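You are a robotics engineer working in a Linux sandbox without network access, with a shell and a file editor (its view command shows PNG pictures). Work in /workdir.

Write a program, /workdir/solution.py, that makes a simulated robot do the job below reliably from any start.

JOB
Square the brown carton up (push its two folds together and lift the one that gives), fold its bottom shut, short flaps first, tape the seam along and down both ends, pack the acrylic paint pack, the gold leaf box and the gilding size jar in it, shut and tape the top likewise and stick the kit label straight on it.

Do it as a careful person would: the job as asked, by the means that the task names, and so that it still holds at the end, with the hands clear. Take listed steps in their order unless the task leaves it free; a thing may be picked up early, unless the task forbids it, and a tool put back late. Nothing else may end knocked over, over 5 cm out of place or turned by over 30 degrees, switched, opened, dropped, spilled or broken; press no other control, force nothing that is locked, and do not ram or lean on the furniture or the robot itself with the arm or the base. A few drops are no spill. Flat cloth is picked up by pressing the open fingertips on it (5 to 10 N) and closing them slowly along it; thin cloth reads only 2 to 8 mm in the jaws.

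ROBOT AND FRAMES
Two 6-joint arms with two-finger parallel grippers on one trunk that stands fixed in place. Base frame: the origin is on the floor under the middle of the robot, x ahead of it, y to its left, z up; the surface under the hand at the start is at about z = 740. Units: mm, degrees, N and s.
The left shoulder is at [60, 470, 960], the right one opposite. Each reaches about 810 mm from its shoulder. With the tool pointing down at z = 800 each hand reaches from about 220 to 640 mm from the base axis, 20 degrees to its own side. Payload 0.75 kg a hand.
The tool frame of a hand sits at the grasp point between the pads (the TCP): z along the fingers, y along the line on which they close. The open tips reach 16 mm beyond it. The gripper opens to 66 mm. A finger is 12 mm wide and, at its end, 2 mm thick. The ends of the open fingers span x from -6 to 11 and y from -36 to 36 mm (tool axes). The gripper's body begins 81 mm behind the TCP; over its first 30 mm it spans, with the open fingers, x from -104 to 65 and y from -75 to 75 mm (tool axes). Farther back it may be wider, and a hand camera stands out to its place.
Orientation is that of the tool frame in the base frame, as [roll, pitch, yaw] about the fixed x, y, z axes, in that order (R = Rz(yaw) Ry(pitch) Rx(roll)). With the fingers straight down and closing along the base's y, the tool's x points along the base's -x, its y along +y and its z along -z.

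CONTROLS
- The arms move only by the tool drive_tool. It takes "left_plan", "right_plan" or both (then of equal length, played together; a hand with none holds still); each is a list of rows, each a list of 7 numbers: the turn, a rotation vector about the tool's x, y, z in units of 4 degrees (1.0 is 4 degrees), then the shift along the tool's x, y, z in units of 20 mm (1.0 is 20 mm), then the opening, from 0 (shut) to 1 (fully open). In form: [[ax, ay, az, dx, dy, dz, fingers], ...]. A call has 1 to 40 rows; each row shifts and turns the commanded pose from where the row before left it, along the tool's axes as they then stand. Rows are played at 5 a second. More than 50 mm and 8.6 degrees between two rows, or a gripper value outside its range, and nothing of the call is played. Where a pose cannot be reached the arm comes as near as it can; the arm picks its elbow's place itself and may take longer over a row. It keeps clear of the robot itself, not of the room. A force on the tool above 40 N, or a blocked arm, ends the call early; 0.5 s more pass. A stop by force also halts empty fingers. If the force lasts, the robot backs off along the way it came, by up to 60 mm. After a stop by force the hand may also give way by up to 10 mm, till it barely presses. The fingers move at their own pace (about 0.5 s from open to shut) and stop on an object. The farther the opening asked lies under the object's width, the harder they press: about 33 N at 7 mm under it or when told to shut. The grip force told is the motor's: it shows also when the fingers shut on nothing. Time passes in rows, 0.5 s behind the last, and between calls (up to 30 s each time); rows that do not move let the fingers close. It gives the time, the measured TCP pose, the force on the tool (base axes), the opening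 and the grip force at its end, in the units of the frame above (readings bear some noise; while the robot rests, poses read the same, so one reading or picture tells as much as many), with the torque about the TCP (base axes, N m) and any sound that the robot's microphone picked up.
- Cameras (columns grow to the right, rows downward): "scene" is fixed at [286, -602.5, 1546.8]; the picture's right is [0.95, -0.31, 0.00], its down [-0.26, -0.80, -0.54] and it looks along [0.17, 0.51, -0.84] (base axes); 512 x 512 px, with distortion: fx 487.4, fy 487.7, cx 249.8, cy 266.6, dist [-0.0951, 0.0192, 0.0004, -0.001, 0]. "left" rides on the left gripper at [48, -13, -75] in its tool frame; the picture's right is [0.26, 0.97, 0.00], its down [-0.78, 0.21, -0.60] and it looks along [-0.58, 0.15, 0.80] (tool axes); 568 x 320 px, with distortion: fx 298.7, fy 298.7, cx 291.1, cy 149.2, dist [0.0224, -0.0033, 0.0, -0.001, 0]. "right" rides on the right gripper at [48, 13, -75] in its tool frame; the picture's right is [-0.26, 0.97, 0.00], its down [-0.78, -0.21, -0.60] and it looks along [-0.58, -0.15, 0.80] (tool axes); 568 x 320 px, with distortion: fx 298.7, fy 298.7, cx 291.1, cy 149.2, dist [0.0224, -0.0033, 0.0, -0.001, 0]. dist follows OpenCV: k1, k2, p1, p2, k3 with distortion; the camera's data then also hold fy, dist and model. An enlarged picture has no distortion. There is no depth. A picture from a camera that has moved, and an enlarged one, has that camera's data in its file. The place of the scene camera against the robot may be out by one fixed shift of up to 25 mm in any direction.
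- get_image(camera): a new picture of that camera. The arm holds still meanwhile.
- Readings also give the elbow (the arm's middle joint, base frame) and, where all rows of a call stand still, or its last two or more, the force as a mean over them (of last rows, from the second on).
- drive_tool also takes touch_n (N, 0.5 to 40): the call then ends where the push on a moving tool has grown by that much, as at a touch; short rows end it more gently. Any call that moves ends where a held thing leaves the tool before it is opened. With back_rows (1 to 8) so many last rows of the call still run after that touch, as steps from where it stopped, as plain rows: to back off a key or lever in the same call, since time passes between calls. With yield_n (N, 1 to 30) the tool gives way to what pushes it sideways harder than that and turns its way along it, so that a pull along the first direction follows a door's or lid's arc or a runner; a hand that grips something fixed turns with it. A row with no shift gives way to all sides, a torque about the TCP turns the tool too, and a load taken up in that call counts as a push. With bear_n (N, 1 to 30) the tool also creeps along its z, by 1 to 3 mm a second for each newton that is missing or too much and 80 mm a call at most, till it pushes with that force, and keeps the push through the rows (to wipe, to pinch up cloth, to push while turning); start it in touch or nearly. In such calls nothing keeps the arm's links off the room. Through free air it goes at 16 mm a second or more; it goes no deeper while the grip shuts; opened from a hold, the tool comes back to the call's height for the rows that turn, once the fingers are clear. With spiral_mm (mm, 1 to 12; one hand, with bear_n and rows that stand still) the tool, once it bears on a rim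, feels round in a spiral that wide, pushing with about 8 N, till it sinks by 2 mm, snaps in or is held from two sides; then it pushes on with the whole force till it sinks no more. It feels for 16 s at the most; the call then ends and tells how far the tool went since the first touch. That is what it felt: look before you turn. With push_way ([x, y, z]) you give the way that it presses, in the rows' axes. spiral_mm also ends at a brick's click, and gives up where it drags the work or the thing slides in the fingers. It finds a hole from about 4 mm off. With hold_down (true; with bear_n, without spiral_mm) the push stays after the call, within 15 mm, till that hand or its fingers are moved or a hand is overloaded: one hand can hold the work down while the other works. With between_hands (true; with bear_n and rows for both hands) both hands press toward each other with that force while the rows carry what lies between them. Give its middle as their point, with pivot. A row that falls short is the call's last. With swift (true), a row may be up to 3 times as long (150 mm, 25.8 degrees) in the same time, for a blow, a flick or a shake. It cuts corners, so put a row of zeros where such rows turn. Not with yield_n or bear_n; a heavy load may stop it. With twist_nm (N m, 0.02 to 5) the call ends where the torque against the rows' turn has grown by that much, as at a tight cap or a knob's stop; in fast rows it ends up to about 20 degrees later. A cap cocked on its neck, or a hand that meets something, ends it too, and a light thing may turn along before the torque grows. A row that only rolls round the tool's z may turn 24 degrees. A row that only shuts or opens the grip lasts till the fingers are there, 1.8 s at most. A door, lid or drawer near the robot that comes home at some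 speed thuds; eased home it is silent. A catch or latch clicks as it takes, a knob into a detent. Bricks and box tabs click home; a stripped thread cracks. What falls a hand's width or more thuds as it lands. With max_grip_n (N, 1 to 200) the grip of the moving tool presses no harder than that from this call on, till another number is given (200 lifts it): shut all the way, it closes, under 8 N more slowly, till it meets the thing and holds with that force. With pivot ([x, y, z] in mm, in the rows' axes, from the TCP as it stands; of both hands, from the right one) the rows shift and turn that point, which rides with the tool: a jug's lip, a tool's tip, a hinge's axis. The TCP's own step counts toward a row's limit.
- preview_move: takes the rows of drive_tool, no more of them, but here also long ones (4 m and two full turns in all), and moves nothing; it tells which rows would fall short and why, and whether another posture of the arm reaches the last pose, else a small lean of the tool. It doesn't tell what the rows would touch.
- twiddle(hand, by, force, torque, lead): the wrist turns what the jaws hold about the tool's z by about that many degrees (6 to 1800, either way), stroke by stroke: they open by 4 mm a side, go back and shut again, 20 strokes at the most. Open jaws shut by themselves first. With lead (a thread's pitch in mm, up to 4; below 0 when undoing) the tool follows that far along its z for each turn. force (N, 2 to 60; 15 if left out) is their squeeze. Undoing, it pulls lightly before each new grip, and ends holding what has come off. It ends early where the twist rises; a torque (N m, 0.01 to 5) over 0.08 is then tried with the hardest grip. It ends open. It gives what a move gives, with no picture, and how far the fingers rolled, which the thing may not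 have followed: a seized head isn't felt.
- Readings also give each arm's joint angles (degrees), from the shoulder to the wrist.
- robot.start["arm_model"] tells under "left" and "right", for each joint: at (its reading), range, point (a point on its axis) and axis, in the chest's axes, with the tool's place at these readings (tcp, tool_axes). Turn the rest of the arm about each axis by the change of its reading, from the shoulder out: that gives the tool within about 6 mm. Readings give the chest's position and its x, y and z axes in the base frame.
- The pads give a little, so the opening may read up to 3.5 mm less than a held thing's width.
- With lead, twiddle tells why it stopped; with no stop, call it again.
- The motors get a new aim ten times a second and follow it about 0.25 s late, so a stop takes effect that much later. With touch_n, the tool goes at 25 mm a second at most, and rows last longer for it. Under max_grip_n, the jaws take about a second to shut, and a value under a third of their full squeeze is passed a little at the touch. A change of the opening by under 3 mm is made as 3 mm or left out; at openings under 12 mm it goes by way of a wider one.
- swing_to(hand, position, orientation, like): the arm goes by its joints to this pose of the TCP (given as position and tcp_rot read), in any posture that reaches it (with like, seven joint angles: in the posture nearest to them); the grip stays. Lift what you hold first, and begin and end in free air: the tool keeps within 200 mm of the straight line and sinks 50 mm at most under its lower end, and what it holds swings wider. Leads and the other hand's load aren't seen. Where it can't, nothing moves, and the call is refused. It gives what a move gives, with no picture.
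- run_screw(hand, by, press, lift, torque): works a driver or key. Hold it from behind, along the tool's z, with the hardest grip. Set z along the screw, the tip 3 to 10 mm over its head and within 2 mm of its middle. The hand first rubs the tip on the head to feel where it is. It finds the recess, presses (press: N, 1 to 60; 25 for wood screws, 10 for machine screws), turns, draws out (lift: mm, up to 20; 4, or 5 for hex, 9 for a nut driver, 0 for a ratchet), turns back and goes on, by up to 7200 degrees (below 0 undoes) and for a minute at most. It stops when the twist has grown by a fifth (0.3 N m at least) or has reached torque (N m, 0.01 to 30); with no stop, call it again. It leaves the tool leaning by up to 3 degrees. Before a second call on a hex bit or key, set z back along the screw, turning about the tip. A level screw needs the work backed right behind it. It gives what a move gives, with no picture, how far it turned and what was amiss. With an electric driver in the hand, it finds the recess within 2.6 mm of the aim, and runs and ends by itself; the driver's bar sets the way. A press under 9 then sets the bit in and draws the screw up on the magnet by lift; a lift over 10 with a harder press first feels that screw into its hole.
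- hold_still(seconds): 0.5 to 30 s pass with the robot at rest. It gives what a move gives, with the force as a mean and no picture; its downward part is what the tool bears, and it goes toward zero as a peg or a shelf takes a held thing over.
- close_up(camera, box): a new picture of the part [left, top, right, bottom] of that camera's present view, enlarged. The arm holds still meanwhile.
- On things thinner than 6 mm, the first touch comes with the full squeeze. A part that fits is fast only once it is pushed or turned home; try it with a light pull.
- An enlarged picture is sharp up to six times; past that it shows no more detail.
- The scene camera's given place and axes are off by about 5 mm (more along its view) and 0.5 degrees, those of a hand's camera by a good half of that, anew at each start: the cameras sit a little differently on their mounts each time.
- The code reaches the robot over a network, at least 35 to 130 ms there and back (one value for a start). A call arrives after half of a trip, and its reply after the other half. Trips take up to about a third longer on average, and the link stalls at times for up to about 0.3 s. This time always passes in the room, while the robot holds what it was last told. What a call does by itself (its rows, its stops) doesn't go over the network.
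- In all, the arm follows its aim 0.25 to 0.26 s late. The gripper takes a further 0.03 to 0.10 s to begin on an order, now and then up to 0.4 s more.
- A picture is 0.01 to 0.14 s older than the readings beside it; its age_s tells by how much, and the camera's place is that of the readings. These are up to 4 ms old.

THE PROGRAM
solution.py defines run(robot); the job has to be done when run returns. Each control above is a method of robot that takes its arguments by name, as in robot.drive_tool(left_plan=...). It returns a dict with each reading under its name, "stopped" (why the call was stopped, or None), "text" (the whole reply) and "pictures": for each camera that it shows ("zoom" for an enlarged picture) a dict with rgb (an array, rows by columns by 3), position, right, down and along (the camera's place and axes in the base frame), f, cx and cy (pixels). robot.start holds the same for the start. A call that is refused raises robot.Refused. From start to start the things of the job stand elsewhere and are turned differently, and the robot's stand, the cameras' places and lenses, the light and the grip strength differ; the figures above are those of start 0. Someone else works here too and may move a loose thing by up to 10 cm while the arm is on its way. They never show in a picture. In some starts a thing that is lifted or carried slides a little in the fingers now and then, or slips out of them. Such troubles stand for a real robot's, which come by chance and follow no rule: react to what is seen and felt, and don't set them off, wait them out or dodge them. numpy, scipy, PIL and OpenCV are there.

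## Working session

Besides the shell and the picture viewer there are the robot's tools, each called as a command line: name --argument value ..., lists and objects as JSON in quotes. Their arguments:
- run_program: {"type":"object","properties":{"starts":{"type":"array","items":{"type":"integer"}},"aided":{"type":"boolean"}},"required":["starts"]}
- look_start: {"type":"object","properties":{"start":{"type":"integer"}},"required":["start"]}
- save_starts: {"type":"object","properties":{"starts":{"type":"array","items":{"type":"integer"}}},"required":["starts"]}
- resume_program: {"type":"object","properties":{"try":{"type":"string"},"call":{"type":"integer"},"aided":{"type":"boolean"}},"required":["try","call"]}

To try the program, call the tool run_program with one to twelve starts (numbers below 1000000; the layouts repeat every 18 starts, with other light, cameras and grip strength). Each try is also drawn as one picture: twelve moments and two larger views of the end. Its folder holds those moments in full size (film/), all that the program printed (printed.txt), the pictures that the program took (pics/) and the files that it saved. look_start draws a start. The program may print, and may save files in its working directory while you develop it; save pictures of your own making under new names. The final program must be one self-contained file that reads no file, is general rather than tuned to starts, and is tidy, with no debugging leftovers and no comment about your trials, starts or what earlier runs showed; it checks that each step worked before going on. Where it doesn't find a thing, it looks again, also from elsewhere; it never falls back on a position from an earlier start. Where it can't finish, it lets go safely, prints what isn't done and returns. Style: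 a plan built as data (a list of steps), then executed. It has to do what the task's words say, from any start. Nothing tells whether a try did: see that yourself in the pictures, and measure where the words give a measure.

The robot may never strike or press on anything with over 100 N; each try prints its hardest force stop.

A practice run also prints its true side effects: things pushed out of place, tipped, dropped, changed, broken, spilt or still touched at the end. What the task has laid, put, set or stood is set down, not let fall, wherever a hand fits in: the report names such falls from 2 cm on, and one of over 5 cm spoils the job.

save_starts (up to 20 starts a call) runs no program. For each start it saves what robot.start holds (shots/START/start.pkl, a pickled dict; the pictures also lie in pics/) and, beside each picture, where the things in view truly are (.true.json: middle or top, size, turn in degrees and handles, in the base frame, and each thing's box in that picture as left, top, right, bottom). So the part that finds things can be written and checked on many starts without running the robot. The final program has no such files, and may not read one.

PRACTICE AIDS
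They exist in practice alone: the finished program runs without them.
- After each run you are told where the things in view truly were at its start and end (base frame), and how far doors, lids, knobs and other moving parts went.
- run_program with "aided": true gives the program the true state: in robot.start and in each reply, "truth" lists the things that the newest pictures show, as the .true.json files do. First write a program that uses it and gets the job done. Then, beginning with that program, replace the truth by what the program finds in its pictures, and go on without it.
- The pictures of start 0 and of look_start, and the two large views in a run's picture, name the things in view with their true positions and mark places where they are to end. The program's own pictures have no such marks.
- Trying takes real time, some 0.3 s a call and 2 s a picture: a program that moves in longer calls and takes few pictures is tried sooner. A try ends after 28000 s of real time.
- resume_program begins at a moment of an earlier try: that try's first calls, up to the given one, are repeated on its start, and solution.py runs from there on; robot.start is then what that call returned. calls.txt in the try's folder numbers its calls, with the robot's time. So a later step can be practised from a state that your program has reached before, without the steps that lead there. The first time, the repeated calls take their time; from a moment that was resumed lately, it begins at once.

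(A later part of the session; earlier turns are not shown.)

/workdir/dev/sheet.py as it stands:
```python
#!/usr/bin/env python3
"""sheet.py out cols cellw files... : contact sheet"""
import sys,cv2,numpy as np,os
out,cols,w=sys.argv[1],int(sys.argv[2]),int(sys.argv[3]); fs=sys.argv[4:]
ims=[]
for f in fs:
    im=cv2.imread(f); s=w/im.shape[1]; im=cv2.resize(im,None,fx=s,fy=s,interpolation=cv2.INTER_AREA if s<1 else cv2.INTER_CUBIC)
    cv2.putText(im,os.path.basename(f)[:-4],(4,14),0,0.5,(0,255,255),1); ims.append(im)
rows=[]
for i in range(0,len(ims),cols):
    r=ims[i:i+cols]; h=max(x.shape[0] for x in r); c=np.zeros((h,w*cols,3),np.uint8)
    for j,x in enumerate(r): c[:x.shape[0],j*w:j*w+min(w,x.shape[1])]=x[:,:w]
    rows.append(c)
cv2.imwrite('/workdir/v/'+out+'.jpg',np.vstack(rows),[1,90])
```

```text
start 99: the program ran to its end; ended at 1650 s after 809 calls; force stops 0; side effects: none; picture: runs/098_start99/film.png
truly, at the start (base frame, mm): brown carton middle [480.0, -207.0, 742.0], turned -94.0 degrees; acrylic paint pack middle [413.0, 233.0, 754.0], turned 4.0 degrees; brown carton inside top [435.0, -204.0, 818.0], turned -94.0 degrees; gold leaf box middle [355.0, -13.0, 756.0], turned -67.0 degrees; gilding size jar middle [448.0, 4.0, 760.0], turned 25.0 degrees; kit label middle [587.0, 25.0, 815.0], turned -59.0 degrees; brown carton left bottom flap middle [397.0, -170.0, 748.0], turned to 0.0 degrees (shut 90.0, open 0.0); brown carton front bottom flap middle [391.0, -200.0, 742.0], turned to 0.0 degrees (shut 90.0, open 0.0); brown carton back bottom flap middle [380.0, -350.0, 751.0], turned to 0.0 degrees (shut 90.0, open 0.0); brown carton left wall middle [482.0, -177.0, 748.0], turned to 2.0 degrees (shut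 90.0, open 0.0); brown carton back wall middle [468.0, -356.0, 751.0], turned to 178.0 degrees (shut 90.0, open 0.0); brown carton right bottom flap middle [381.0, -380.0, 744.0], turned to -0.0 degrees (shut 90.0, open 0.0); brown carton right wall middle [466.0, -387.0, 744.0], turned to 2.0 degrees (shut 90.0, open 0.0); brown carton left top flap middle [567.0, -184.0, 748.0], turned to 0.0 degrees (shut 90.0, open 0.0); brown carton front top flap middle [568.0, -214.0, 742.0], turned to 0.0 degrees (shut 90.0, open 0.0); brown carton back top flap middle [557.0, -363.0, 751.0], turned to 0.0 degrees (shut 90.0, open 0.0)
truly, at the end (base frame, mm): brown carton middle [434.0, -107.0, 792.0], turned -56.0 degrees; kit label middle [345.0, -164.0, 845.0], turned -148.0 degrees; brown carton right top flap middle [409.0, -211.0, 839.0], turned to 89.9 degrees (shut 90.0, open 0.0); brown carton back top flap middle [342.0, -177.0, 843.0], turned to 90.2 degrees (shut 90.0, open 0.0); brown carton right wall middle [431.0, -241.0, 792.0], turned to 87.5 degrees (shut 90.0, open 0.0); brown carton front top flap middle [402.0, -129.0, 843.0], turned to 90.2 degrees (shut 90.0, open 0.0); brown carton back wall middle [310.0, -198.0, 792.0], turned to 92.5 degrees (shut 90.0, open 0.0); red tape gun middle [494.0, -586.0, 769.0], turned 1.0 degrees; brown carton left top flap middle [335.0, -95.0, 839.0], turned to 89.9 degrees (shut 90.0, open 0.0)
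truly, parts that move: brown carton left bottom flap turns from 90 (shut) to 0 (open) degrees: 0 at the start, 0 to 120.9 on the way, 89.7 at the end; brown carton front bottom flap turns from 90 (shut) to 0 (open) degrees: 0 at the start, -0.9 to 90.3 on the way, 90 at the end; brown carton back bottom flap turns from 90 (shut) to 0 (open) degrees: 0 at the start, -0.6 to 90.2 on the way, 90 at the end; brown carton left wall turns from 90 (shut) to 0 (open) degrees: 2 at the start, 2 to 133.7 on the way, 87.5 at the end; brown carton back wall turns from 90 (shut) to 0 (open) degrees: 178 at the start, 46.3 to 178 on the way, 92.5 at the end; brown carton right bottom flap turns from 90 (shut) to 0 (open) degrees: -0 at the start, -0 to 128 on the way, 89.7 at the end; brown carton right wall turns from 90 (shut) to 0 (open) degrees: 2 at the start, 2 to 133.7 on the way, 87.5 at the end; brown carton left top flap turns from 90 (shut) to 0 (open) degrees: 0 at the start, -60.4 to 126.1 on the way, 89.9 at the end
Setback at 'make room for the label': no room or reach to get at the label

start 100: the program ran to its end; ended at 1916 s after 937 calls; force stops 2, the hardest at 40 N; side effects: none; picture: runs/098_start100/film.png
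truly, at the start (base frame, mm): acrylic paint pack middle [420.0, 303.0, 754.0], turned -58.0 degrees; brown carton inside top [463.0, -51.0, 818.0], turned -128.0 degrees; gold leaf box middle [338.0, 129.0, 756.0], turned 168.0 degrees; gilding size jar middle [313.0, 271.0, 760.0], turned -34.0 degrees; kit label middle [565.0, 180.0, 815.0], turned -90.0 degrees; brown carton back bottom flap middle [335.0, -141.0, 751.0], turned to 0.0 degrees (shut 90.0, open 0.0); brown carton right bottom flap middle [320.0, -168.0, 744.0], turned to -0.0 degrees (shut 90.0, open 0.0); brown carton front bottom flap middle [428.0, -24.0, 742.0], turned to 0.0 degrees (shut 90.0, open 0.0); brown carton back wall middle [405.0, -196.0, 751.0], turned to 178.0 degrees (shut 90.0, open 0.0); brown carton left bottom flap middle [450.0, -2.0, 748.0], turned to 0.0 degrees (shut 90.0, open 0.0); brown carton right wall middle [387.0, -220.0, 744.0], turned to 2.0 degrees (shut 90.0, open 0.0); brown carton left wall middle [517.0, -55.0, 748.0], turned to 2.0 degrees (shut 90.0, open 0.0); brown carton back top flap middle [475.0, -251.0, 751.0], turned to 0.0 degrees (shut 90.0, open 0.0); brown carton right top flap middle [453.0, -273.0, 744.0], turned to -0.0 degrees (shut 90.0, open 0.0); brown carton front top flap middle [568.0, -134.0, 742.0], turned to 0.0 degrees (shut 90.0, open 0.0); brown carton left top flap middle [583.0, -108.0, 748.0], turned to 0.0 degrees (shut 90.0, open 0.0)
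truly, at the end (base frame, mm): brown carton middle [436.0, -112.0, 792.0], turned -57.0 degrees; kit label middle [344.0, -169.0, 845.0], turned -147.0 degrees; brown carton right top flap middle [409.0, -215.0, 839.0], turned to 89.9 degrees (shut 90.0, open 0.0); brown carton back top flap middle [343.0, -180.0, 843.0], turned to 90.2 degrees (shut 90.0, open 0.0); brown carton back wall middle [311.0, -201.0, 792.0], turned to 92.6 degrees (shut 90.0, open 0.0); brown carton right wall middle [432.0, -246.0, 792.0], turned to 87.4 degrees (shut 90.0, open 0.0); red tape gun middle [497.0, -470.0, 769.0], turned 27.0 degrees; brown carton front top flap middle [404.0, -133.0, 843.0], turned to 90.2 degrees (shut 90.0, open 0.0); brown carton left top flap middle [337.0, -98.0, 839.0], turned to 89.9 degrees (shut 90.0, open 0.0); brown carton left wall middle [315.0, -67.0, 792.0], turned to 87.4 degrees (shut 90.0, open 0.0)
truly, parts that move: brown carton back bottom flap turns from 90 (shut) to 0 (open) degrees: 0 at the start, 0 to 90.3 on the way, 90 at the end; brown carton right bottom flap turns from 90 (shut) to 0 (open) degrees: -0 at the start, -0 to 125.1 on the way, 89.7 at the end; brown carton front bottom flap turns from 90 (shut) to 0 (open) degrees: 0 at the start, -0.1 to 90.3 on the way, 89.9 at the end; brown carton back wall turns from 90 (shut) to 0 (open) degrees: 178 at the start, 47.3 to 178 on the way, 92.6 at the end; brown carton left bottom flap turns from 90 (shut) to 0 (open) degrees: 0 at the start, 0 to 117.1 on the way, 89.7 at the end; brown carton right wall turns from 90 (shut) to 0 (open) degrees: 2 at the start, 2 to 132.7 on the way, 87.4 at the end; brown carton left wall turns from 90 (shut) to 0 (open) degrees: 2 at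 the start, 2 to 132.7 on the way, 87.4 at the end; brown carton back top flap turns from 90 (shut) to 0 (open) degrees: 0 at the start, -68.4 to 90.3 on the way, 90.2 at the end
Setback at 'stand it top up': it has not worked
Setback at 'stand it top up': a move was stopped: stopped in row 1 (right hand): the force on the tool passed its limit at 40 N (the readings are from after the stop); the commanded pose is now the measured one
Setback at 'lay it on its side': a move was stopped: stopped in row 35 (left hand): the force on the tool passed its limit at 40 N (the readings are from after the stop); the commanded pose is now the measured one
Setback at 'spread the long flaps': it has not worked

start 101: the program ran to its end; ended at 494 s after 178 calls; force stops 0; side effects: none; picture: runs/098_start101/film.png
truly, at the start (base frame, mm): acrylic paint pack middle [376.0, 101.0, 754.0], turned -70.0 degrees; brown carton inside top [478.0, -212.0, 818.0], turned -88.0 degrees; gold leaf box middle [324.0, -68.0, 756.0], turned 129.0 degrees; gilding size jar middle [542.0, 107.0, 760.0], turned 46.0 degrees; kit label middle [544.0, -12.0, 815.0], turned -89.0 degrees; brown carton back bottom flap middle [438.0, -363.0, 751.0], turned to 0.0 degrees (shut 90.0, open 0.0); brown carton right bottom flap middle [443.0, -393.0, 744.0], turned to -0.0 degrees (shut 90.0, open 0.0); brown carton back wall middle [527.0, -360.0, 751.0], turned to 178.0 degrees (shut 90.0, open 0.0); brown carton right wall middle [528.0, -390.0, 744.0], turned to 2.0 degrees (shut 90.0, open 0.0); label feeder middle [570.0, -11.0, 777.0], turned -89.0 degrees; brown carton back top flap middle [615.0, -357.0, 751.0], turned to 0.0 degrees (shut 90.0, open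 0.0); brown carton right top flap middle [612.0, -388.0, 744.0], turned to -0.0 degrees (shut 90.0, open 0.0); brown carton front bottom flap middle [433.0, -213.0, 742.0], turned to 0.0 degrees (shut 90.0, open 0.0); brown carton left bottom flap middle [436.0, -183.0, 748.0], turned to 0.0 degrees (shut 90.0, open 0.0); brown carton left wall middle [521.0, -180.0, 748.0], turned to 2.0 degrees (shut 90.0, open 0.0); red tape gun middle [428.0, -648.0, 769.0], turned -5.0 degrees
truly, at the end (base frame, mm): acrylic paint pack middle [311.0, 307.0, 754.0], turned 1.0 degrees; brown carton inside top [487.0, -213.0, 819.0], turned -149.0 degrees; gold leaf box middle [459.0, 305.0, 756.0], turned -179.0 degrees; gilding size jar middle [542.0, 107.0, 760.0], turned 46.0 degrees; kit label middle [544.0, -12.0, 815.0], turned -89.0 degrees; brown carton back wall middle [381.0, -329.0, 751.0], turned to 178.0 degrees (shut 90.0, open 0.0); brown carton right wall middle [355.0, -345.0, 744.0], turned to 2.0 degrees (shut 90.0, open 0.0); brown carton back bottom flap middle [335.0, -253.0, 751.0], turned to 0.0 degrees (shut 90.0, open 0.0); brown carton right bottom flap middle [312.0, -272.0, 744.0], turned to 0.0 degrees (shut 90.0, open 0.0); brown carton back top flap middle [427.0, -405.0, 751.0], turned to -0.1 degrees (shut 90.0, open 0.0); brown carton right top flap middle [399.0, -417.0, 744.0], turned to 0.0 degrees (shut 90.0, open 0.0)
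truly, parts that move: brown carton back bottom flap turns from 90 (shut) to 0 (open) degrees: 0 at the start, 0 to 0 on the way, 0 at the end; brown carton right bottom flap turns from 90 (shut) to 0 (open) degrees: -0 at the start, -0 to -0 on the way, 0 at the end; brown carton back wall turns from 90 (shut) to 0 (open) degrees: 178 at the start, 178 to 178 on the way, 178 at the end; brown carton right wall turns from 90 (shut) to 0 (open) degrees: 2 at the start, 2 to 2 on the way, 2 at the end; brown carton back top flap turns from 90 (shut) to 0 (open) degrees: 0 at the start, -0.1 to 0 on the way, -0.1 at the end; brown carton right top flap turns from 90 (shut) to 0 (open) degrees: -0 at the start, -0 to -0 on the way, 0 at the end; brown carton front bottom flap turns from 90 (shut) to 0 (open) degrees: 0 at the start, -0.1 to 0 on the way, -0 at the end; brown carton left bottom flap turns from 90 (shut) to 0 (open) degrees: 0 at the start, 0 to 0.4 on the way, 0.4 at the end
Setback at 'lay the flat carton ready': it has not worked
Setback at 'lay the flat carton ready': no room or reach to square the carton
Setback at 'lay the flat carton ready': no room or reach to square the carton
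Setback at 'lay the flat carton ready': no room or reach to square the carton
Setback at 'lay the flat carton ready': no room or reach to square the carton
Setback at 'lay the flat carton ready': no room or reach to square the carton
Not done: lay the flat carton ready
Not done: push its folds together and lift the one that gives
Not done: square the carton up
Not done: stand it bottom up
Not done: fold the short bottom flaps
Not done: fold the long bottom flaps
Not done: tape the bottom
Not done: have the tape gun back in its place
Not done: lay it on its side
Not done: stand it top up
Not done: spread the long flaps
Not done: spread the short flaps
Not done: pack the acrylic paint pack
Not done: pack the gold leaf box
Not done: pack the gilding size jar
Not done: draw it over for taping
Not done: fold the short top flaps
Not done: fold the long top flaps
Not done: tape the top
Not done: have the tape gun back in its place
Not done: make room for the label
Not done: stick the label on
Not done: take the hands clear

start 102: the program did not end by itself; ended at 178 s after 64 calls; force stops 0; side effects: none; picture: runs/098_start102/film.png
truly, at the start (base frame, mm): brown carton middle [460.0, -175.0, 742.0], turned -90.0 degrees; acrylic paint pack middle [579.0, 152.0, 754.0], turned -165.0 degrees; brown carton inside top [415.0, -175.0, 818.0], turned -90.0 degrees; gold leaf box middle [447.0, 45.0, 756.0], turned -19.0 degrees; gilding size jar middle [299.0, 116.0, 760.0], turned -87.0 degrees; kit label middle [555.0, 40.0, 815.0], turned -90.0 degrees; brown carton front bottom flap middle [371.0, -175.0, 742.0], turned to 0.0 degrees (shut 90.0, open 0.0); brown carton back bottom flap middle [371.0, -325.0, 751.0], turned to 0.0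 degrees (shut 90.0, open 0.0); brown carton left bottom flap middle [375.0, -145.0, 748.0], turned to 0.0 degrees (shut 90.0, open 0.0); brown carton right bottom flap middle [375.0, -355.0, 744.0], turned to -0.0 degrees (shut 90.0, open 0.0); brown carton left wall middle [460.0, -145.0, 748.0], turned to 2.0 degrees (shut 90.0, open 0.0); brown carton back wall middle [460.0, -325.0, 751.0], turned to 178.0 degrees (shut 90.0, open 0.0); brown carton right wall middle [460.0, -355.0, 744.0], turned to 2.0 degrees (shut 90.0, open 0.0); brown carton left top flap middle [545.0, -145.0, 748.0], turned to 0.0 degrees (shut 90.0, open 0.0); brown carton front top flap middle [549.0, -175.0, 742.0], turned to 0.0 degrees (shut 90.0, open 0.0); brown carton back top flap middle [549.0, -325.0, 751.0], turned to 0.0 degrees (shut 90.0, open 0.0)
truly, at the end (base frame, mm): acrylic paint pack middle [579.0, 152.0, 754.0], turned -165.0 degrees; brown carton inside top [415.0, -175.0, 818.0], turned -90.0 degrees; gold leaf box middle [447.0, 45.0, 756.0], turned -19.0 degrees; gilding size jar middle [299.0, 116.0, 760.0], turned -87.0 degrees; kit label middle [555.0, 40.0, 815.0], turned -90.0 degrees; brown carton left bottom flap middle [375.0, -145.0, 748.0], turned to 0.0 degrees (shut 90.0, open 0.0); brown carton front bottom flap middle [371.0, -175.0, 742.0], turned to 0.0 degrees (shut 90.0, open 0.0); brown carton left wall middle [460.0, -145.0, 748.0], turned to 2.0 degrees (shut 90.0, open 0.0); brown carton back bottom flap middle [371.0, -325.0, 751.0], turned to 0.0 degrees (shut 90.0, open 0.0); brown carton back wall middle [460.0, -325.0, 751.0], turned to 178.0 degrees (shut 90.0, open 0.0); brown carton left top flap middle [545.0, -145.0, 748.0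], turned to 0.0 degrees (shut 90.0, open 0.0); brown carton front top flap middle [549.0, -175.0, 742.0], turned to 0.0 degrees (shut 90.0, open 0.0); brown carton right bottom flap middle [375.0, -355.0, 744.0], turned to -0.0 degrees (shut 90.0, open 0.0); brown carton right wall middle [460.0, -355.0, 744.0], turned to 2.0 degrees (shut 90.0, open 0.0); brown carton back top flap middle [549.0, -325.0, 751.0], turned to 0.0 degrees (shut 90.0, open 0.0); brown carton right top flap middle [545.0, -355.0, 744.0], turned to -0.0 degrees (shut 90.0, open 0.0)
truly, parts that move: brown carton front bottom flap turns from 90 (shut) to 0 (open) degrees: 0 at the start, 0 to 0 on the way, 0 at the end; brown carton back bottom flap turns from 90 (shut) to 0 (open) degrees: 0 at the start, 0 to 0 on the way, 0 at the end; brown carton left bottom flap turns from 90 (shut) to 0 (open) degrees: 0 at the start, 0 to 0 on the way, 0 at the end; brown carton right bottom flap turns from 90 (shut) to 0 (open) degrees: -0 at the start, -0 to -0 on the way, -0 at the end; brown carton left wall turns from 90 (shut) to 0 (open) degrees: 2 at the start, 2 to 2 on the way, 2 at the end; brown carton back wall turns from 90 (shut) to 0 (open) degrees: 178 at the start, 178 to 178 on the way, 178 at the end; brown carton right wall turns from 90 (shut) to 0 (open) degrees: 2 at the start, 2 to 2 on the way, 2 at the end; brown carton left top flap turns from 90 (shut) to 0 (open) degrees: 0 at the start, 0 to 0 on the way, 0 at the end

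start 103: the program ran to its end; ended at 1957 s after 784 calls; force stops 0; side effects: none; picture: runs/098_start103/film.png
truly, at the start (base frame, mm): brown carton middle [410.0, -125.0, 742.0], turned -90.0 degrees; acrylic paint pack middle [320.0, 199.0, 754.0], turned 149.0 degrees; brown carton inside top [365.0, -125.0, 818.0], turned -90.0 degrees; gold leaf box middle [301.0, 39.0, 756.0], turned 50.0 degrees; gilding size jar middle [423.0, 211.0, 760.0], turned 166.0 degrees; kit label middle [505.0, 90.0, 815.0], turned -90.0 degrees; label feeder middle [531.0, 90.0, 777.0], turned -90.0 degrees; brown carton left bottom flap middle [325.0, -95.0, 748.0], turned to 0.0 degrees (shut 90.0, open 0.0); brown carton front bottom flap middle [321.0, -125.0, 742.0], turned to 0.0 degrees (shut 90.0, open 0.0); brown carton left wall middle [410.0, -95.0, 748.0], turned to 2.0 degrees (shut 90.0, open 0.0); brown carton back bottom flap middle [321.0, -275.0, 751.0], turned to 0.0 degrees (shut 90.0, open 0.0); brown carton back wall middle [410.0, -275.0, 751.0], turned to 178.0 degrees (shut 90.0, open 0.0); brown carton left top flap middle [495.0, -95.0, 748.0], turned to 0.0 degrees (shut 90.0, open 0.0); brown carton front top flap middle [499.0, -125.0, 742.0], turned to 0.0 degrees (shut 90.0, open 0.0); brown carton back top flap middle [499.0, -275.0, 751.0], turned to 0.0 degrees (shut 90.0, open 0.0)
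truly, at the end (base frame, mm): brown carton middle [437.0, -123.0, 792.0], turned -57.0 degrees; kit label middle [352.0, -183.0, 845.0], turned -146.0 degrees; brown carton right top flap middle [411.0, -226.0, 839.0], turned to 89.9 degrees (shut 90.0, open 0.0); brown carton back top flap middle [344.0, -191.0, 843.0], turned to 90.2 degrees (shut 90.0, open 0.0); red tape gun middle [437.0, -517.0, 769.0], turned 8.0 degrees; brown carton front top flap middle [405.0, -143.0, 843.0], turned to 90.2 degrees (shut 90.0, open 0.0); brown carton back wall middle [312.0, -212.0, 792.0], turned to 92.5 degrees (shut 90.0, open 0.0); brown carton left top flap middle [338.0, -109.0, 839.0], turned to 89.9 degrees (shut 90.0, open 0.0)
truly, parts that move: brown carton left bottom flap turns from 90 (shut) to 0 (open) degrees: 0 at the start, 0 to 116.2 on the way, 89.7 at the end; brown carton front bottom flap turns from 90 (shut) to 0 (open) degrees: 0 at the start, 0 to 90.3 on the way, 90 at the end; brown carton left wall turns from 90 (shut) to 0 (open) degrees: 2 at the start, 2 to 132.9 on the way, 87.5 at the end; brown carton back bottom flap turns from 90 (shut) to 0 (open) degrees: 0 at the start, 0 to 90.2 on the way, 90 at the end; brown carton back wall turns from 90 (shut) to 0 (open) degrees: 178 at the start, 47.1 to 178 on the way, 92.5 at the end; brown carton left top flap turns from 90 (shut) to 0 (open) degrees: 0 at the start, -64.7 to 125.4 on the way, 89.9 at the end; brown carton front top flap turns from 90 (shut) to 0 (open) degrees: 0 at the start, -59.6 to 90.2 on the way, 90.2 at the end; brown carton back top flap turns from 90 (shut) to 0 (open) degrees: 0 at the start, -62.5 to 90.3 on the way, 90.2 at the end

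start 104: the program did not end by itself; ended at 447 s after 149 calls; force stops 0; side effects: none; picture: runs/098_start104/film.png
truly, at the start (base frame, mm): brown carton middle [390.0, -251.0, 742.0], turned -95.0 degrees; acrylic paint pack middle [460.0, -21.0, 754.0], turned 67.0 degrees; brown carton inside top [345.0, -247.0, 818.0], turned -95.0 degrees; gold leaf box middle [324.0, 27.0, 756.0], turned 105.0 degrees; gilding size jar middle [377.0, 176.0, 760.0], turned -17.0 degrees; kit label middle [579.0, -43.0, 815.0], turned -94.0 degrees; brown carton back top flap middle [467.0, -407.0, 751.0], turned to 0.0 degrees (shut 90.0, open 0.0); brown carton back wall middle [378.0, -400.0, 751.0], turned to 178.0 degrees (shut 90.0, open 0.0); brown carton right top flap middle [460.0, -437.0, 744.0], turned to -0.0 degrees (shut 90.0, open 0.0); brown carton front top flap middle [478.0, -258.0, 742.0], turned to 0.0 degrees (shut 90.0, open 0.0); brown carton right wall middle [376.0, -430.0, 744.0], turned to 2.0 degrees (shut 90.0, open 0.0); brown carton left top flap middle [477.0, -227.0, 748.0], turned to 0.0 degrees (shut 90.0, open 0.0); brown carton left wall middle [392.0, -221.0, 748.0], turned to 2.0 degrees (shut 90.0, open 0.0); brown carton back bottom flap middle [289.0, -393.0, 751.0], turned to 0.0 degrees (shut 90.0, open 0.0); brown carton right bottom flap middle [291.0, -423.0, 744.0], turned to -0.0 degrees (shut 90.0, open 0.0); brown carton front bottom flap middle [301.0, -244.0, 742.0], turned to 0.0 degrees (shut 90.0, open 0.0)
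truly, at the end (base frame, mm): brown carton middle [390.0, -251.0, 742.0], turned -95.0 degrees; acrylic paint pack middle [460.0, -21.0, 754.0], turned 67.0 degrees; brown carton inside top [345.0, -247.0, 818.0], turned -95.0 degrees; gold leaf box middle [324.0, 27.0, 756.0], turned 105.0 degrees; gilding size jar middle [377.0, 176.0, 760.0], turned -17.0 degrees; kit label middle [579.0, -43.0, 815.0], turned -94.0 degrees; brown carton back wall middle [378.0, -400.0, 751.0], turned to 178.0 degrees (shut 90.0, open 0.0); brown carton back top flap middle [467.0, -407.0, 751.0], turned to 0.0 degrees (shut 90.0, open 0.0); brown carton right wall middle [376.0, -430.0, 744.0], turned to 2.0 degrees (shut 90.0, open 0.0); brown carton right top flap middle [460.0, -437.0, 744.0], turned to -0.0 degrees (shut 90.0, open 0.0); brown carton back bottom flap middle [289.0, -393.0, 751.0], turned to 0.0 degrees (shut 90.0, open 0.0); brown carton right bottom flap middle [291.0, -423.0, 744.0], turned to -0.0 degrees (shut 90.0, open 0.0); brown carton front top flap middle [478.0, -258.0, 742.0], turned to 0.0 degrees (shut 90.0, open 0.0); brown carton left wall middle [392.0, -221.0, 748.0], turned to 2.0 degrees (shut 90.0, open 0.0); brown carton left top flap middle [477.0, -227.0, 748.0], turned to 0.0 degrees (shut 90.0, open 0.0); red tape gun middle [523.0, -616.0, 769.0], turned -1.0 degrees
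truly, parts that move: brown carton back top flap turns from 90 (shut) to 0 (open) degrees: 0 at the start, 0 to 0 on the way, 0 at the end; brown carton back wall turns from 90 (shut) to 0 (open) degrees: 178 at the start, 178 to 178 on the way, 178 at the end; brown carton right top flap turns from 90 (shut) to 0 (open) degrees: -0 at the start, -0 to -0 on the way, -0 at the end; brown carton front top flap turns from 90 (shut) to 0 (open) degrees: 0 at the start, 0 to 0 on the way, 0 at the end; brown carton right wall turns from 90 (shut) to 0 (open) degrees: 2 at the start, 2 to 2 on the way, 2 at the end; brown carton left top flap turns from 90 (shut) to 0 (open) degrees: 0 at the start, 0 to 0 on the way, 0 at the end; brown carton left wall turns from 90 (shut) to 0 (open) degrees: 2 at the start, 2 to 2 on the way, 2 at the end; brown carton back bottom flap turns from 90 (shut) to 0 (open) degrees: 0 at the start, 0 to 0 on the way, 0 at the end
Setback at 'find the things': the pictures of the flat carton do not agree
Setback at 'find the things': the pictures of the flat carton do not agree

start 105: the program ran to its end; ended at 1611 s after 818 calls; force stops 0; side effects: none; picture: runs/098_start105/film.png
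truly, at the start (base frame, mm): brown carton middle [460.0, -175.0, 742.0], turned -90.0 degrees; acrylic paint pack middle [411.0, 192.0, 754.0], turned -115.0 degrees; gold leaf box middle [341.0, 61.0, 756.0], turned 150.0 degrees; gilding size jar middle [450.0, 48.0, 760.0], turned -143.0 degrees; kit label middle [555.0, 40.0, 815.0], turned -90.0 degrees; brown carton back wall middle [460.0, -325.0, 751.0], turned to 178.0 degrees (shut 90.0, open 0.0); brown carton back bottom flap middle [371.0, -325.0, 751.0], turned to 0.0 degrees (shut 90.0, open 0.0); brown carton back top flap middle [549.0, -325.0, 751.0], turned to 0.0 degrees (shut 90.0, open 0.0); brown carton front bottom flap middle [371.0, -175.0, 742.0], turned to 0.0 degrees (shut 90.0, open 0.0); brown carton left wall middle [460.0, -145.0, 748.0], turned to 2.0 degrees (shut 90.0, open 0.0); brown carton left bottom flap middle [375.0, -145.0, 748.0], turned to 0.0 degrees (shut 90.0, open 0.0); brown carton front top flap middle [549.0, -175.0, 742.0], turned to 0.0 degrees (shut 90.0, open 0.0); brown carton left top flap middle [545.0, -145.0, 748.0], turned to 0.0 degrees (shut 90.0, open 0.0); red tape gun middle [474.0, -566.0, 769.0], turned 10.0 degrees; label feeder middle [581.0, 40.0, 777.0], turned -90.0 degrees; leaflet middle [809.0, -280.0, 873.0], turned -90.0 degrees
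truly, at the end (base frame, mm): brown carton middle [428.0, -113.0, 792.0], turned -56.0 degrees; kit label middle [337.0, -176.0, 845.0], turned -145.0 degrees; brown carton right top flap middle [403.0, -215.0, 839.0], turned to 89.7 degrees (shut 90.0, open 0.0); brown carton back top flap middle [334.0, -181.0, 843.0], turned to 90.0 degrees (shut 90.0, open 0.0); brown carton right wall middle [424.0, -246.0, 792.0], turned to 88.7 degrees (shut 90.0, open 0.0); brown carton front top flap middle [396.0, -135.0, 843.0], turned to 90.0 degrees (shut 90.0, open 0.0); red tape gun middle [484.0, -570.0, 769.0], turned 8.0 degrees; brown carton back wall middle [302.0, -202.0, 792.0], turned to 91.3 degrees (shut 90.0, open 0.0); brown carton left top flap middle [327.0, -100.0, 839.0], turned to 89.7 degrees (shut 90.0, open 0.0)
truly, parts that move: brown carton back wall turns from 90 (shut) to 0 (open) degrees: 178 at the start, 47.6 to 178 on the way, 91.3 at the end; brown carton back bottom flap turns from 90 (shut) to 0 (open) degrees: 0 at the start, -1.3 to 90.3 on the way, 90 at the end; brown carton back top flap turns from 90 (shut) to 0 (open) degrees: 0 at the start, -63.2 to 90.1 on the way, 90 at the end; brown carton front bottom flap turns from 90 (shut) to 0 (open) degrees: 0 at the start, -0.1 to 90.3 on the way, 90 at the end; brown carton left wall turns from 90 (shut) to 0 (open) degrees: 2 at the start, 2 to 132.4 on the way, 88.7 at the end; brown carton left bottom flap turns from 90 (shut) to 0 (open) degrees: 0 at the start, 0 to 116 on the way, 89.7 at the end; brown carton front top flap turns from 90 (shut) to 0 (open) degrees: 0 at the start, -60 to 90.1 on the way, 90 at the end; brown carton left top flap turns from 90 (shut) to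 0 (open) degrees: 0 at the start, -61 to 118.1 on the way, 89.7 at the end

start 106: the program ran to its end; ended at 1097 s after 517 calls; force stops 0; side effects: none; picture: runs/098_start106/film.png
truly, at the start (base frame, mm): brown carton middle [423.0, -57.0, 742.0], turned -72.0 degrees; acrylic paint pack middle [334.0, 287.0, 754.0], turned -101.0 degrees; brown carton inside top [381.0, -70.0, 818.0], turned -72.0 degrees; gold leaf box middle [499.0, 298.0, 756.0], turned 47.0 degrees; gilding size jar middle [429.0, 180.0, 760.0], turned 35.0 degrees; kit label middle [573.0, 134.0, 815.0], turned -72.0 degrees; brown carton left bottom flap middle [333.0, -54.0, 748.0], turned to 0.0 degrees (shut 90.0, open 0.0); brown carton front bottom flap middle [339.0, -84.0, 742.0], turned to 0.0 degrees (shut 90.0, open 0.0); brown carton back bottom flap middle [385.0, -227.0, 751.0], turned to 0.0 degrees (shut 90.0, open 0.0); brown carton left wall middle [414.0, -28.0, 748.0], turned to 2.0 degrees (shut 90.0, open 0.0); brown carton back wall middle [469.0, -199.0, 751.0], turned to 178.0 degrees (shut 90.0, open 0.0); brown carton right bottom flap middle [398.0, -254.0, 744.0], turned to -0.0 degrees (shut 90.0, open 0.0); label feeder middle [598.0, 142.0, 777.0], turned -72.0 degrees; brown carton right wall middle [479.0, -228.0, 744.0], turned to 2.0 degrees (shut 90.0, open 0.0); brown carton left top flap middle [495.0, -2.0, 748.0], turned to 0.0 degrees (shut 90.0, open 0.0); brown carton front top flap middle [508.0, -29.0, 742.0], turned to 0.0 degrees (shut 90.0, open 0.0)
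truly, at the end (base frame, mm): brown carton middle [388.0, -56.0, 792.0], turned -72.0 degrees; acrylic paint pack middle [334.0, 287.0, 754.0], turned -101.0 degrees; brown carton inside top [314.0, -80.0, 748.0], turned -72.0 degrees; gold leaf box middle [499.0, 298.0, 756.0], turned 47.0 degrees; gilding size jar middle [429.0, 180.0, 760.0], turned 35.0 degrees; kit label middle [573.0, 134.0, 815.0], turned -72.0 degrees; brown carton front top flap middle [388.0, -56.0, 881.0], turned to -1.4 degrees (shut 90.0, open 0.0); brown carton left top flap middle [283.0, 20.0, 877.0], turned to 1.0 degrees (shut 90.0, open 0.0); brown carton back top flap middle [242.0, -106.0, 881.0], turned to 0.3 degrees (shut 90.0, open 0.0); brown carton right top flap middle [341.0, -163.0, 871.0], turned to 33.2 degrees (shut 90.0, open 0.0); brown carton left wall middle [282.0, 20.0, 792.0], turned to 88.5 degrees (shut 90.0, open 0.0); brown carton back wall middle [242.0, -106.0, 792.0], turned to 91.5 degrees (shut 90.0, open 0.0); brown carton right wall middle [347.0, -183.0, 792.0], turned to 88.5 degrees (shut 90.0, open 0.0); brown carton left bottom flap middle [295.0, -16.0, 746.0], turned to 89.9 degrees (shut 90.0, open 0.0); brown carton front bottom flap middle [351.0, -68.0, 742.0], turned to 90.2 degrees (shut 90.0, open 0.0); brown carton back bottom flap middle [279.0, -95.0, 742.0], turned to 90.2 degrees (shut 90.0, open 0.0)
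truly, parts that move: brown carton left bottom flap turns from 90 (shut) to 0 (open) degrees: 0 at the start, 0 to 116.1 on the way, 89.9 at the end; brown carton front bottom flap turns from 90 (shut) to 0 (open) degrees: 0 at the start, -1.8 to 90.3 on the way, 90.2 at the end; brown carton back bottom flap turns from 90 (shut) to 0 (open) degrees: 0 at the start, -1.5 to 90.3 on the way, 90.2 at the end; brown carton left wall turns from 90 (shut) to 0 (open) degrees: 2 at the start, 2 to 132.5 on the way, 88.5 at the end; brown carton back wall turns from 90 (shut) to 0 (open) degrees: 178 at the start, 47.5 to 178 on the way, 91.5 at the end; brown carton right bottom flap turns from 90 (shut) to 0 (open) degrees: -0 at the start, -0 to 124.8 on the way, 89.9 at the end; brown carton right wall turns from 90 (shut) to 0 (open) degrees: 2 at the start, 2 to 132.5 on the way, 88.5 at the end; brown carton left top flap turns from 90 (shut) to 0 (open) degrees: 0 at the start, 0 to 3.3 on the way, 1 at the end
Setback at 'push its folds together and lift the one that gives': the fold does not give
Setback at 'stand it top up': it has not worked
Setback at 'stand it top up': it has not worked
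Setback at 'stand it top up': no room or reach to turn the carton
Setback at 'stand it top up': no room or reach to turn the carton
Setback at 'stand it top up': no room or reach to turn the carton
Setback at 'stand it top up': no room or reach to turn the carton

start 107: the program ran to its end; ended at 1925 s after 890 calls; force stops 0; side effects: none; picture: runs/098_start107/film.png
truly, at the start (base frame, mm): brown carton middle [343.0, -105.0, 742.0], turned -66.0 degrees; acrylic paint pack middle [490.0, 272.0, 754.0], turned -168.0 degrees; brown carton inside top [302.0, -123.0, 818.0], turned -66.0 degrees; gold leaf box middle [292.0, 84.0, 756.0], turned -106.0 degrees; gilding size jar middle [425.0, 126.0, 760.0], turned -41.0 degrees; kit label middle [535.0, 144.0, 815.0], turned -100.0 degrees; brown carton left wall middle [331.0, -77.0, 748.0], turned to 2.0 degrees (shut 90.0, open 0.0); brown carton left bottom flap middle [253.0, -112.0, 748.0], turned to 0.0 degrees (shut 90.0, open 0.0); brown carton front bottom flap middle [262.0, -141.0, 742.0], turned to 0.0 degrees (shut 90.0, open 0.0); brown carton left top flap middle [408.0, -42.0, 748.0], turned to 0.0 degrees (shut 90.0, open 0.0); brown carton front top flap middle [424.0, -68.0, 742.0], turned to 0.0 degrees (shut 90.0, open 0.0); brown carton back wall middle [405.0, -241.0, 751.0], turned to 178.0 degrees (shut 90.0, open 0.0); brown carton back bottom flap middle [324.0, -278.0, 751.0], turned to 0.0 degrees (shut 90.0, open 0.0); brown carton back top flap middle [486.0, -204.0, 751.0], turned to 0.0 degrees (shut 90.0, open 0.0); label feeder middle [560.0, 140.0, 777.0], turned -100.0 degrees
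truly, at the end (base frame, mm): brown carton middle [434.0, -113.0, 792.0], turned -55.0 degrees; kit label middle [346.0, -178.0, 846.0], turned -145.0 degrees; brown carton back top flap middle [343.0, -183.0, 844.0], turned to 88.7 degrees (shut 90.0, open 0.0); red tape gun middle [468.0, -487.0, 769.0], turned 11.0 degrees; brown carton front top flap middle [403.0, -134.0, 844.0], turned to 88.6 degrees (shut 90.0, open 0.0); brown carton back wall middle [311.0, -205.0, 792.0], turned to 92.5 degrees (shut 90.0, open 0.0); brown carton left top flap middle [335.0, -102.0, 839.0], turned to 89.7 degrees (shut 90.0, open 0.0)
truly, parts that move: brown carton left wall turns from 90 (shut) to 0 (open) degrees: 2 at the start, 2 to 133.5 on the way, 87.5 at the end; brown carton left bottom flap turns from 90 (shut) to 0 (open) degrees: 0 at the start, 0 to 120.6 on the way, 89.7 at the end; brown carton front bottom flap turns from 90 (shut) to 0 (open) degrees: 0 at the start, 0 to 90.3 on the way, 90 at the end; brown carton left top flap turns from 90 (shut) to 0 (open) degrees: 0 at the start, -60.6 to 119.9 on the way, 89.7 at the end; brown carton front top flap turns from 90 (shut) to 0 (open) degrees: 0 at the start, -61.9 to 88.7 on the way, 88.6 at the end; brown carton back wall turns from 90 (shut) to 0 (open) degrees: 178 at the start, 46.5 to 178 on the way, 92.5 at the end; brown carton back bottom flap turns from 90 (shut) to 0 (open) degrees: 0 at the start, -1 to 90.3 on the way, 90 at the end; brown carton back top flap turns from 90 (shut) to 0 (open) degrees: 0 at the start, -66 to 88.8 on the way, 88.7 at the end
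Setback at 'push its folds together and lift the one that gives': the fold does not give
Setback at 'square the carton up': a move was stopped: stopped in row 6 (left hand): the held thing left the tool; the commanded pose is now the measured one
Setback at 'fold the long bottom flaps': no room or reach to fold the long flaps
Setback at 'tape the top': it has not worked
```

```bash
cd /workdir; for s in 98 102 104; do echo "--- $s"; tail -4 runs/098_start$s/log.txt | cut -c1-200; tail -3 runs/098_start$s/printed.txt | cut -c1-200; tail -2 runs/098_start$s/calls.txt | cut -c1-150; ls -la --time-style=full-iso runs/098_start$s/ | awk '{print $7,$9}' | sort | sed -n '3p;$p'; grep calibrated runs/098_start$s/log.txt; done; grep -h "calibrated\|edges" runs/098*/log.txt | cut -c1-50 | paste - - ; for s in 96 99 100 103 105 107; do tail -1 runs/098_start$s/log.txt; done
```

```text
--- 98
    85 away     r [ 435 -365 1005] e[ 2.2 -5.4  4.3] r1.9 F[ 1  0 -4] w66.1
    86 away     l [ 495  200 1008] e[ 2.5 -0.1  7.5] r1.2 F[ 1  0 -4] w66.1
== 0 find the things (call 86, t 290, real 688)
    calibrated 2789 2934 21
Setback at 'find the things': cannot find the gold leaf box
152 518.8 s drive_tool
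153 518.8 s get_image
00:00:00.000000000 film.png
14:51:59.223023828 .
    calibrated 2539 2719 21
    calibrated 2789 2934 21
--- 102
== 0 find the things (call 0, t 0, real 1)
    calibrated 2866 2961 21
63 177.3 s get_image
64 177.5 s get_image
00:00:00.000000000 film.png
14:40:33.414994902 .
    calibrated 2866 2961 21
--- 104
       true None
   119 away     r [  78 -705 1083] e[-1.2 -4.6  4.4] r1.0 F[ 1  4 -4] w66.1
   120 away     l [ 417  407 1178] e[-1.2 -0.1  3.5] r0.8 F[-7  0 -7] w66.1
== 0 find the things (call 120, t 370, real 363)
Setback at 'find the things': the pictures of the flat carton do not agree
Setback at 'find the things': the pictures of the flat carton do not agree
148 441.9 s get_image
149 447.1 s drive_tool
00:00:00.000000000 film.png
14:44:11.095004083 .
    calibrated 1976 2943 21
    calibrated 2008 2937 21
    calibrated 2592 2770 21	    edges 275.0 490.0 gauge [-0.3 -2.4  0. ] 0.0 o
    calibrated 2810 2950 21	    edges 225.0 345.0 gauge [ 6.1 -0.1  0. ] -0.5 
    calibrated 2866 2961 21	    calibrated 3062 3121 21
    edges 215.0 450.0 gauge [-5.1  3.8  0. ] 0.1 o	    calibrated 1976 2943 21
    calibrated 2008 2937 21	    calibrated 2799 2887 21
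    edges 275.0 395.0 gauge [2.4 2.1 0. ] -0.2 off	    calibrated 2766 2849 21
    edges 265.0 500.0 gauge [-5.6 -0.8  0. ] -0.2 	    calibrated 2702 2876 21
    edges 220.0 495.0 gauge [-2.4  1.3  0. ] 0.1 o	    calibrated 2835 2939 21
    edges 275.0 500.0 gauge [1.  4.3 0. ] 0.2 offs	    calibrated 2972 3059 21
    edges 275.0 550.0 gauge [0.5 2.4 0. ] 0.3 offs	    calibrated 2539 2719 21
    calibrated 2789 2934 21	    calibrated 2645 2725 21
    edges 265.0 385.0 gauge [-1.1 -6.4  0. ] -0.8 	
end 801 {'left': 32.7, 'right': 32.8} real 2280
end 809 {'left': 33.7, 'right': 33.5} real 2359
end 937 {'left': 33.4, 'right': 33.7} real 2686
end 784 {'left': 21.7, 'right': 21.6} real 2661
end 818 {'left': 33.8, 'right': 34.0} real 2300
end 890 {'left': 32.7, 'right': 33.1} real 3023
```

```bash
free -m; dmesg 2>/dev/null | grep -i "killed process\|out of memory" | tail -5 | cut -c1-220; cat /sys/fs/cgroup/memory.max /sys/fs/cgroup/memory.events 2>/dev/null; cd /workdir; python dev/sheet.py a 2 640 runs/098_start104/snap_*setback.jpg runs/098_start98/snap_*setback.jpg; ls runs/098_start104/ | head -20; ls runs/098_start104/pics | head -5
```

```text
               total        used        free      shared  buff/cache   available
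Mem:            3984         356        3645          13         213        3628
Swap:              0           0           0
calls.txt
film
film.png
log.txt
p0000.pkl
p0004.pkl
p0006.pkl
p0007.pkl
p0010.pkl
p0012.pkl
p0014.pkl
p0016.pkl
p0018.pkl
p0020.pkl
p0022.pkl
p0024.pkl
p0026.pkl
p0029.pkl
p0032.pkl
p0034.pkl
000_left.json
000_left.png
000_right.json
000_right.png
000_scene.json
```

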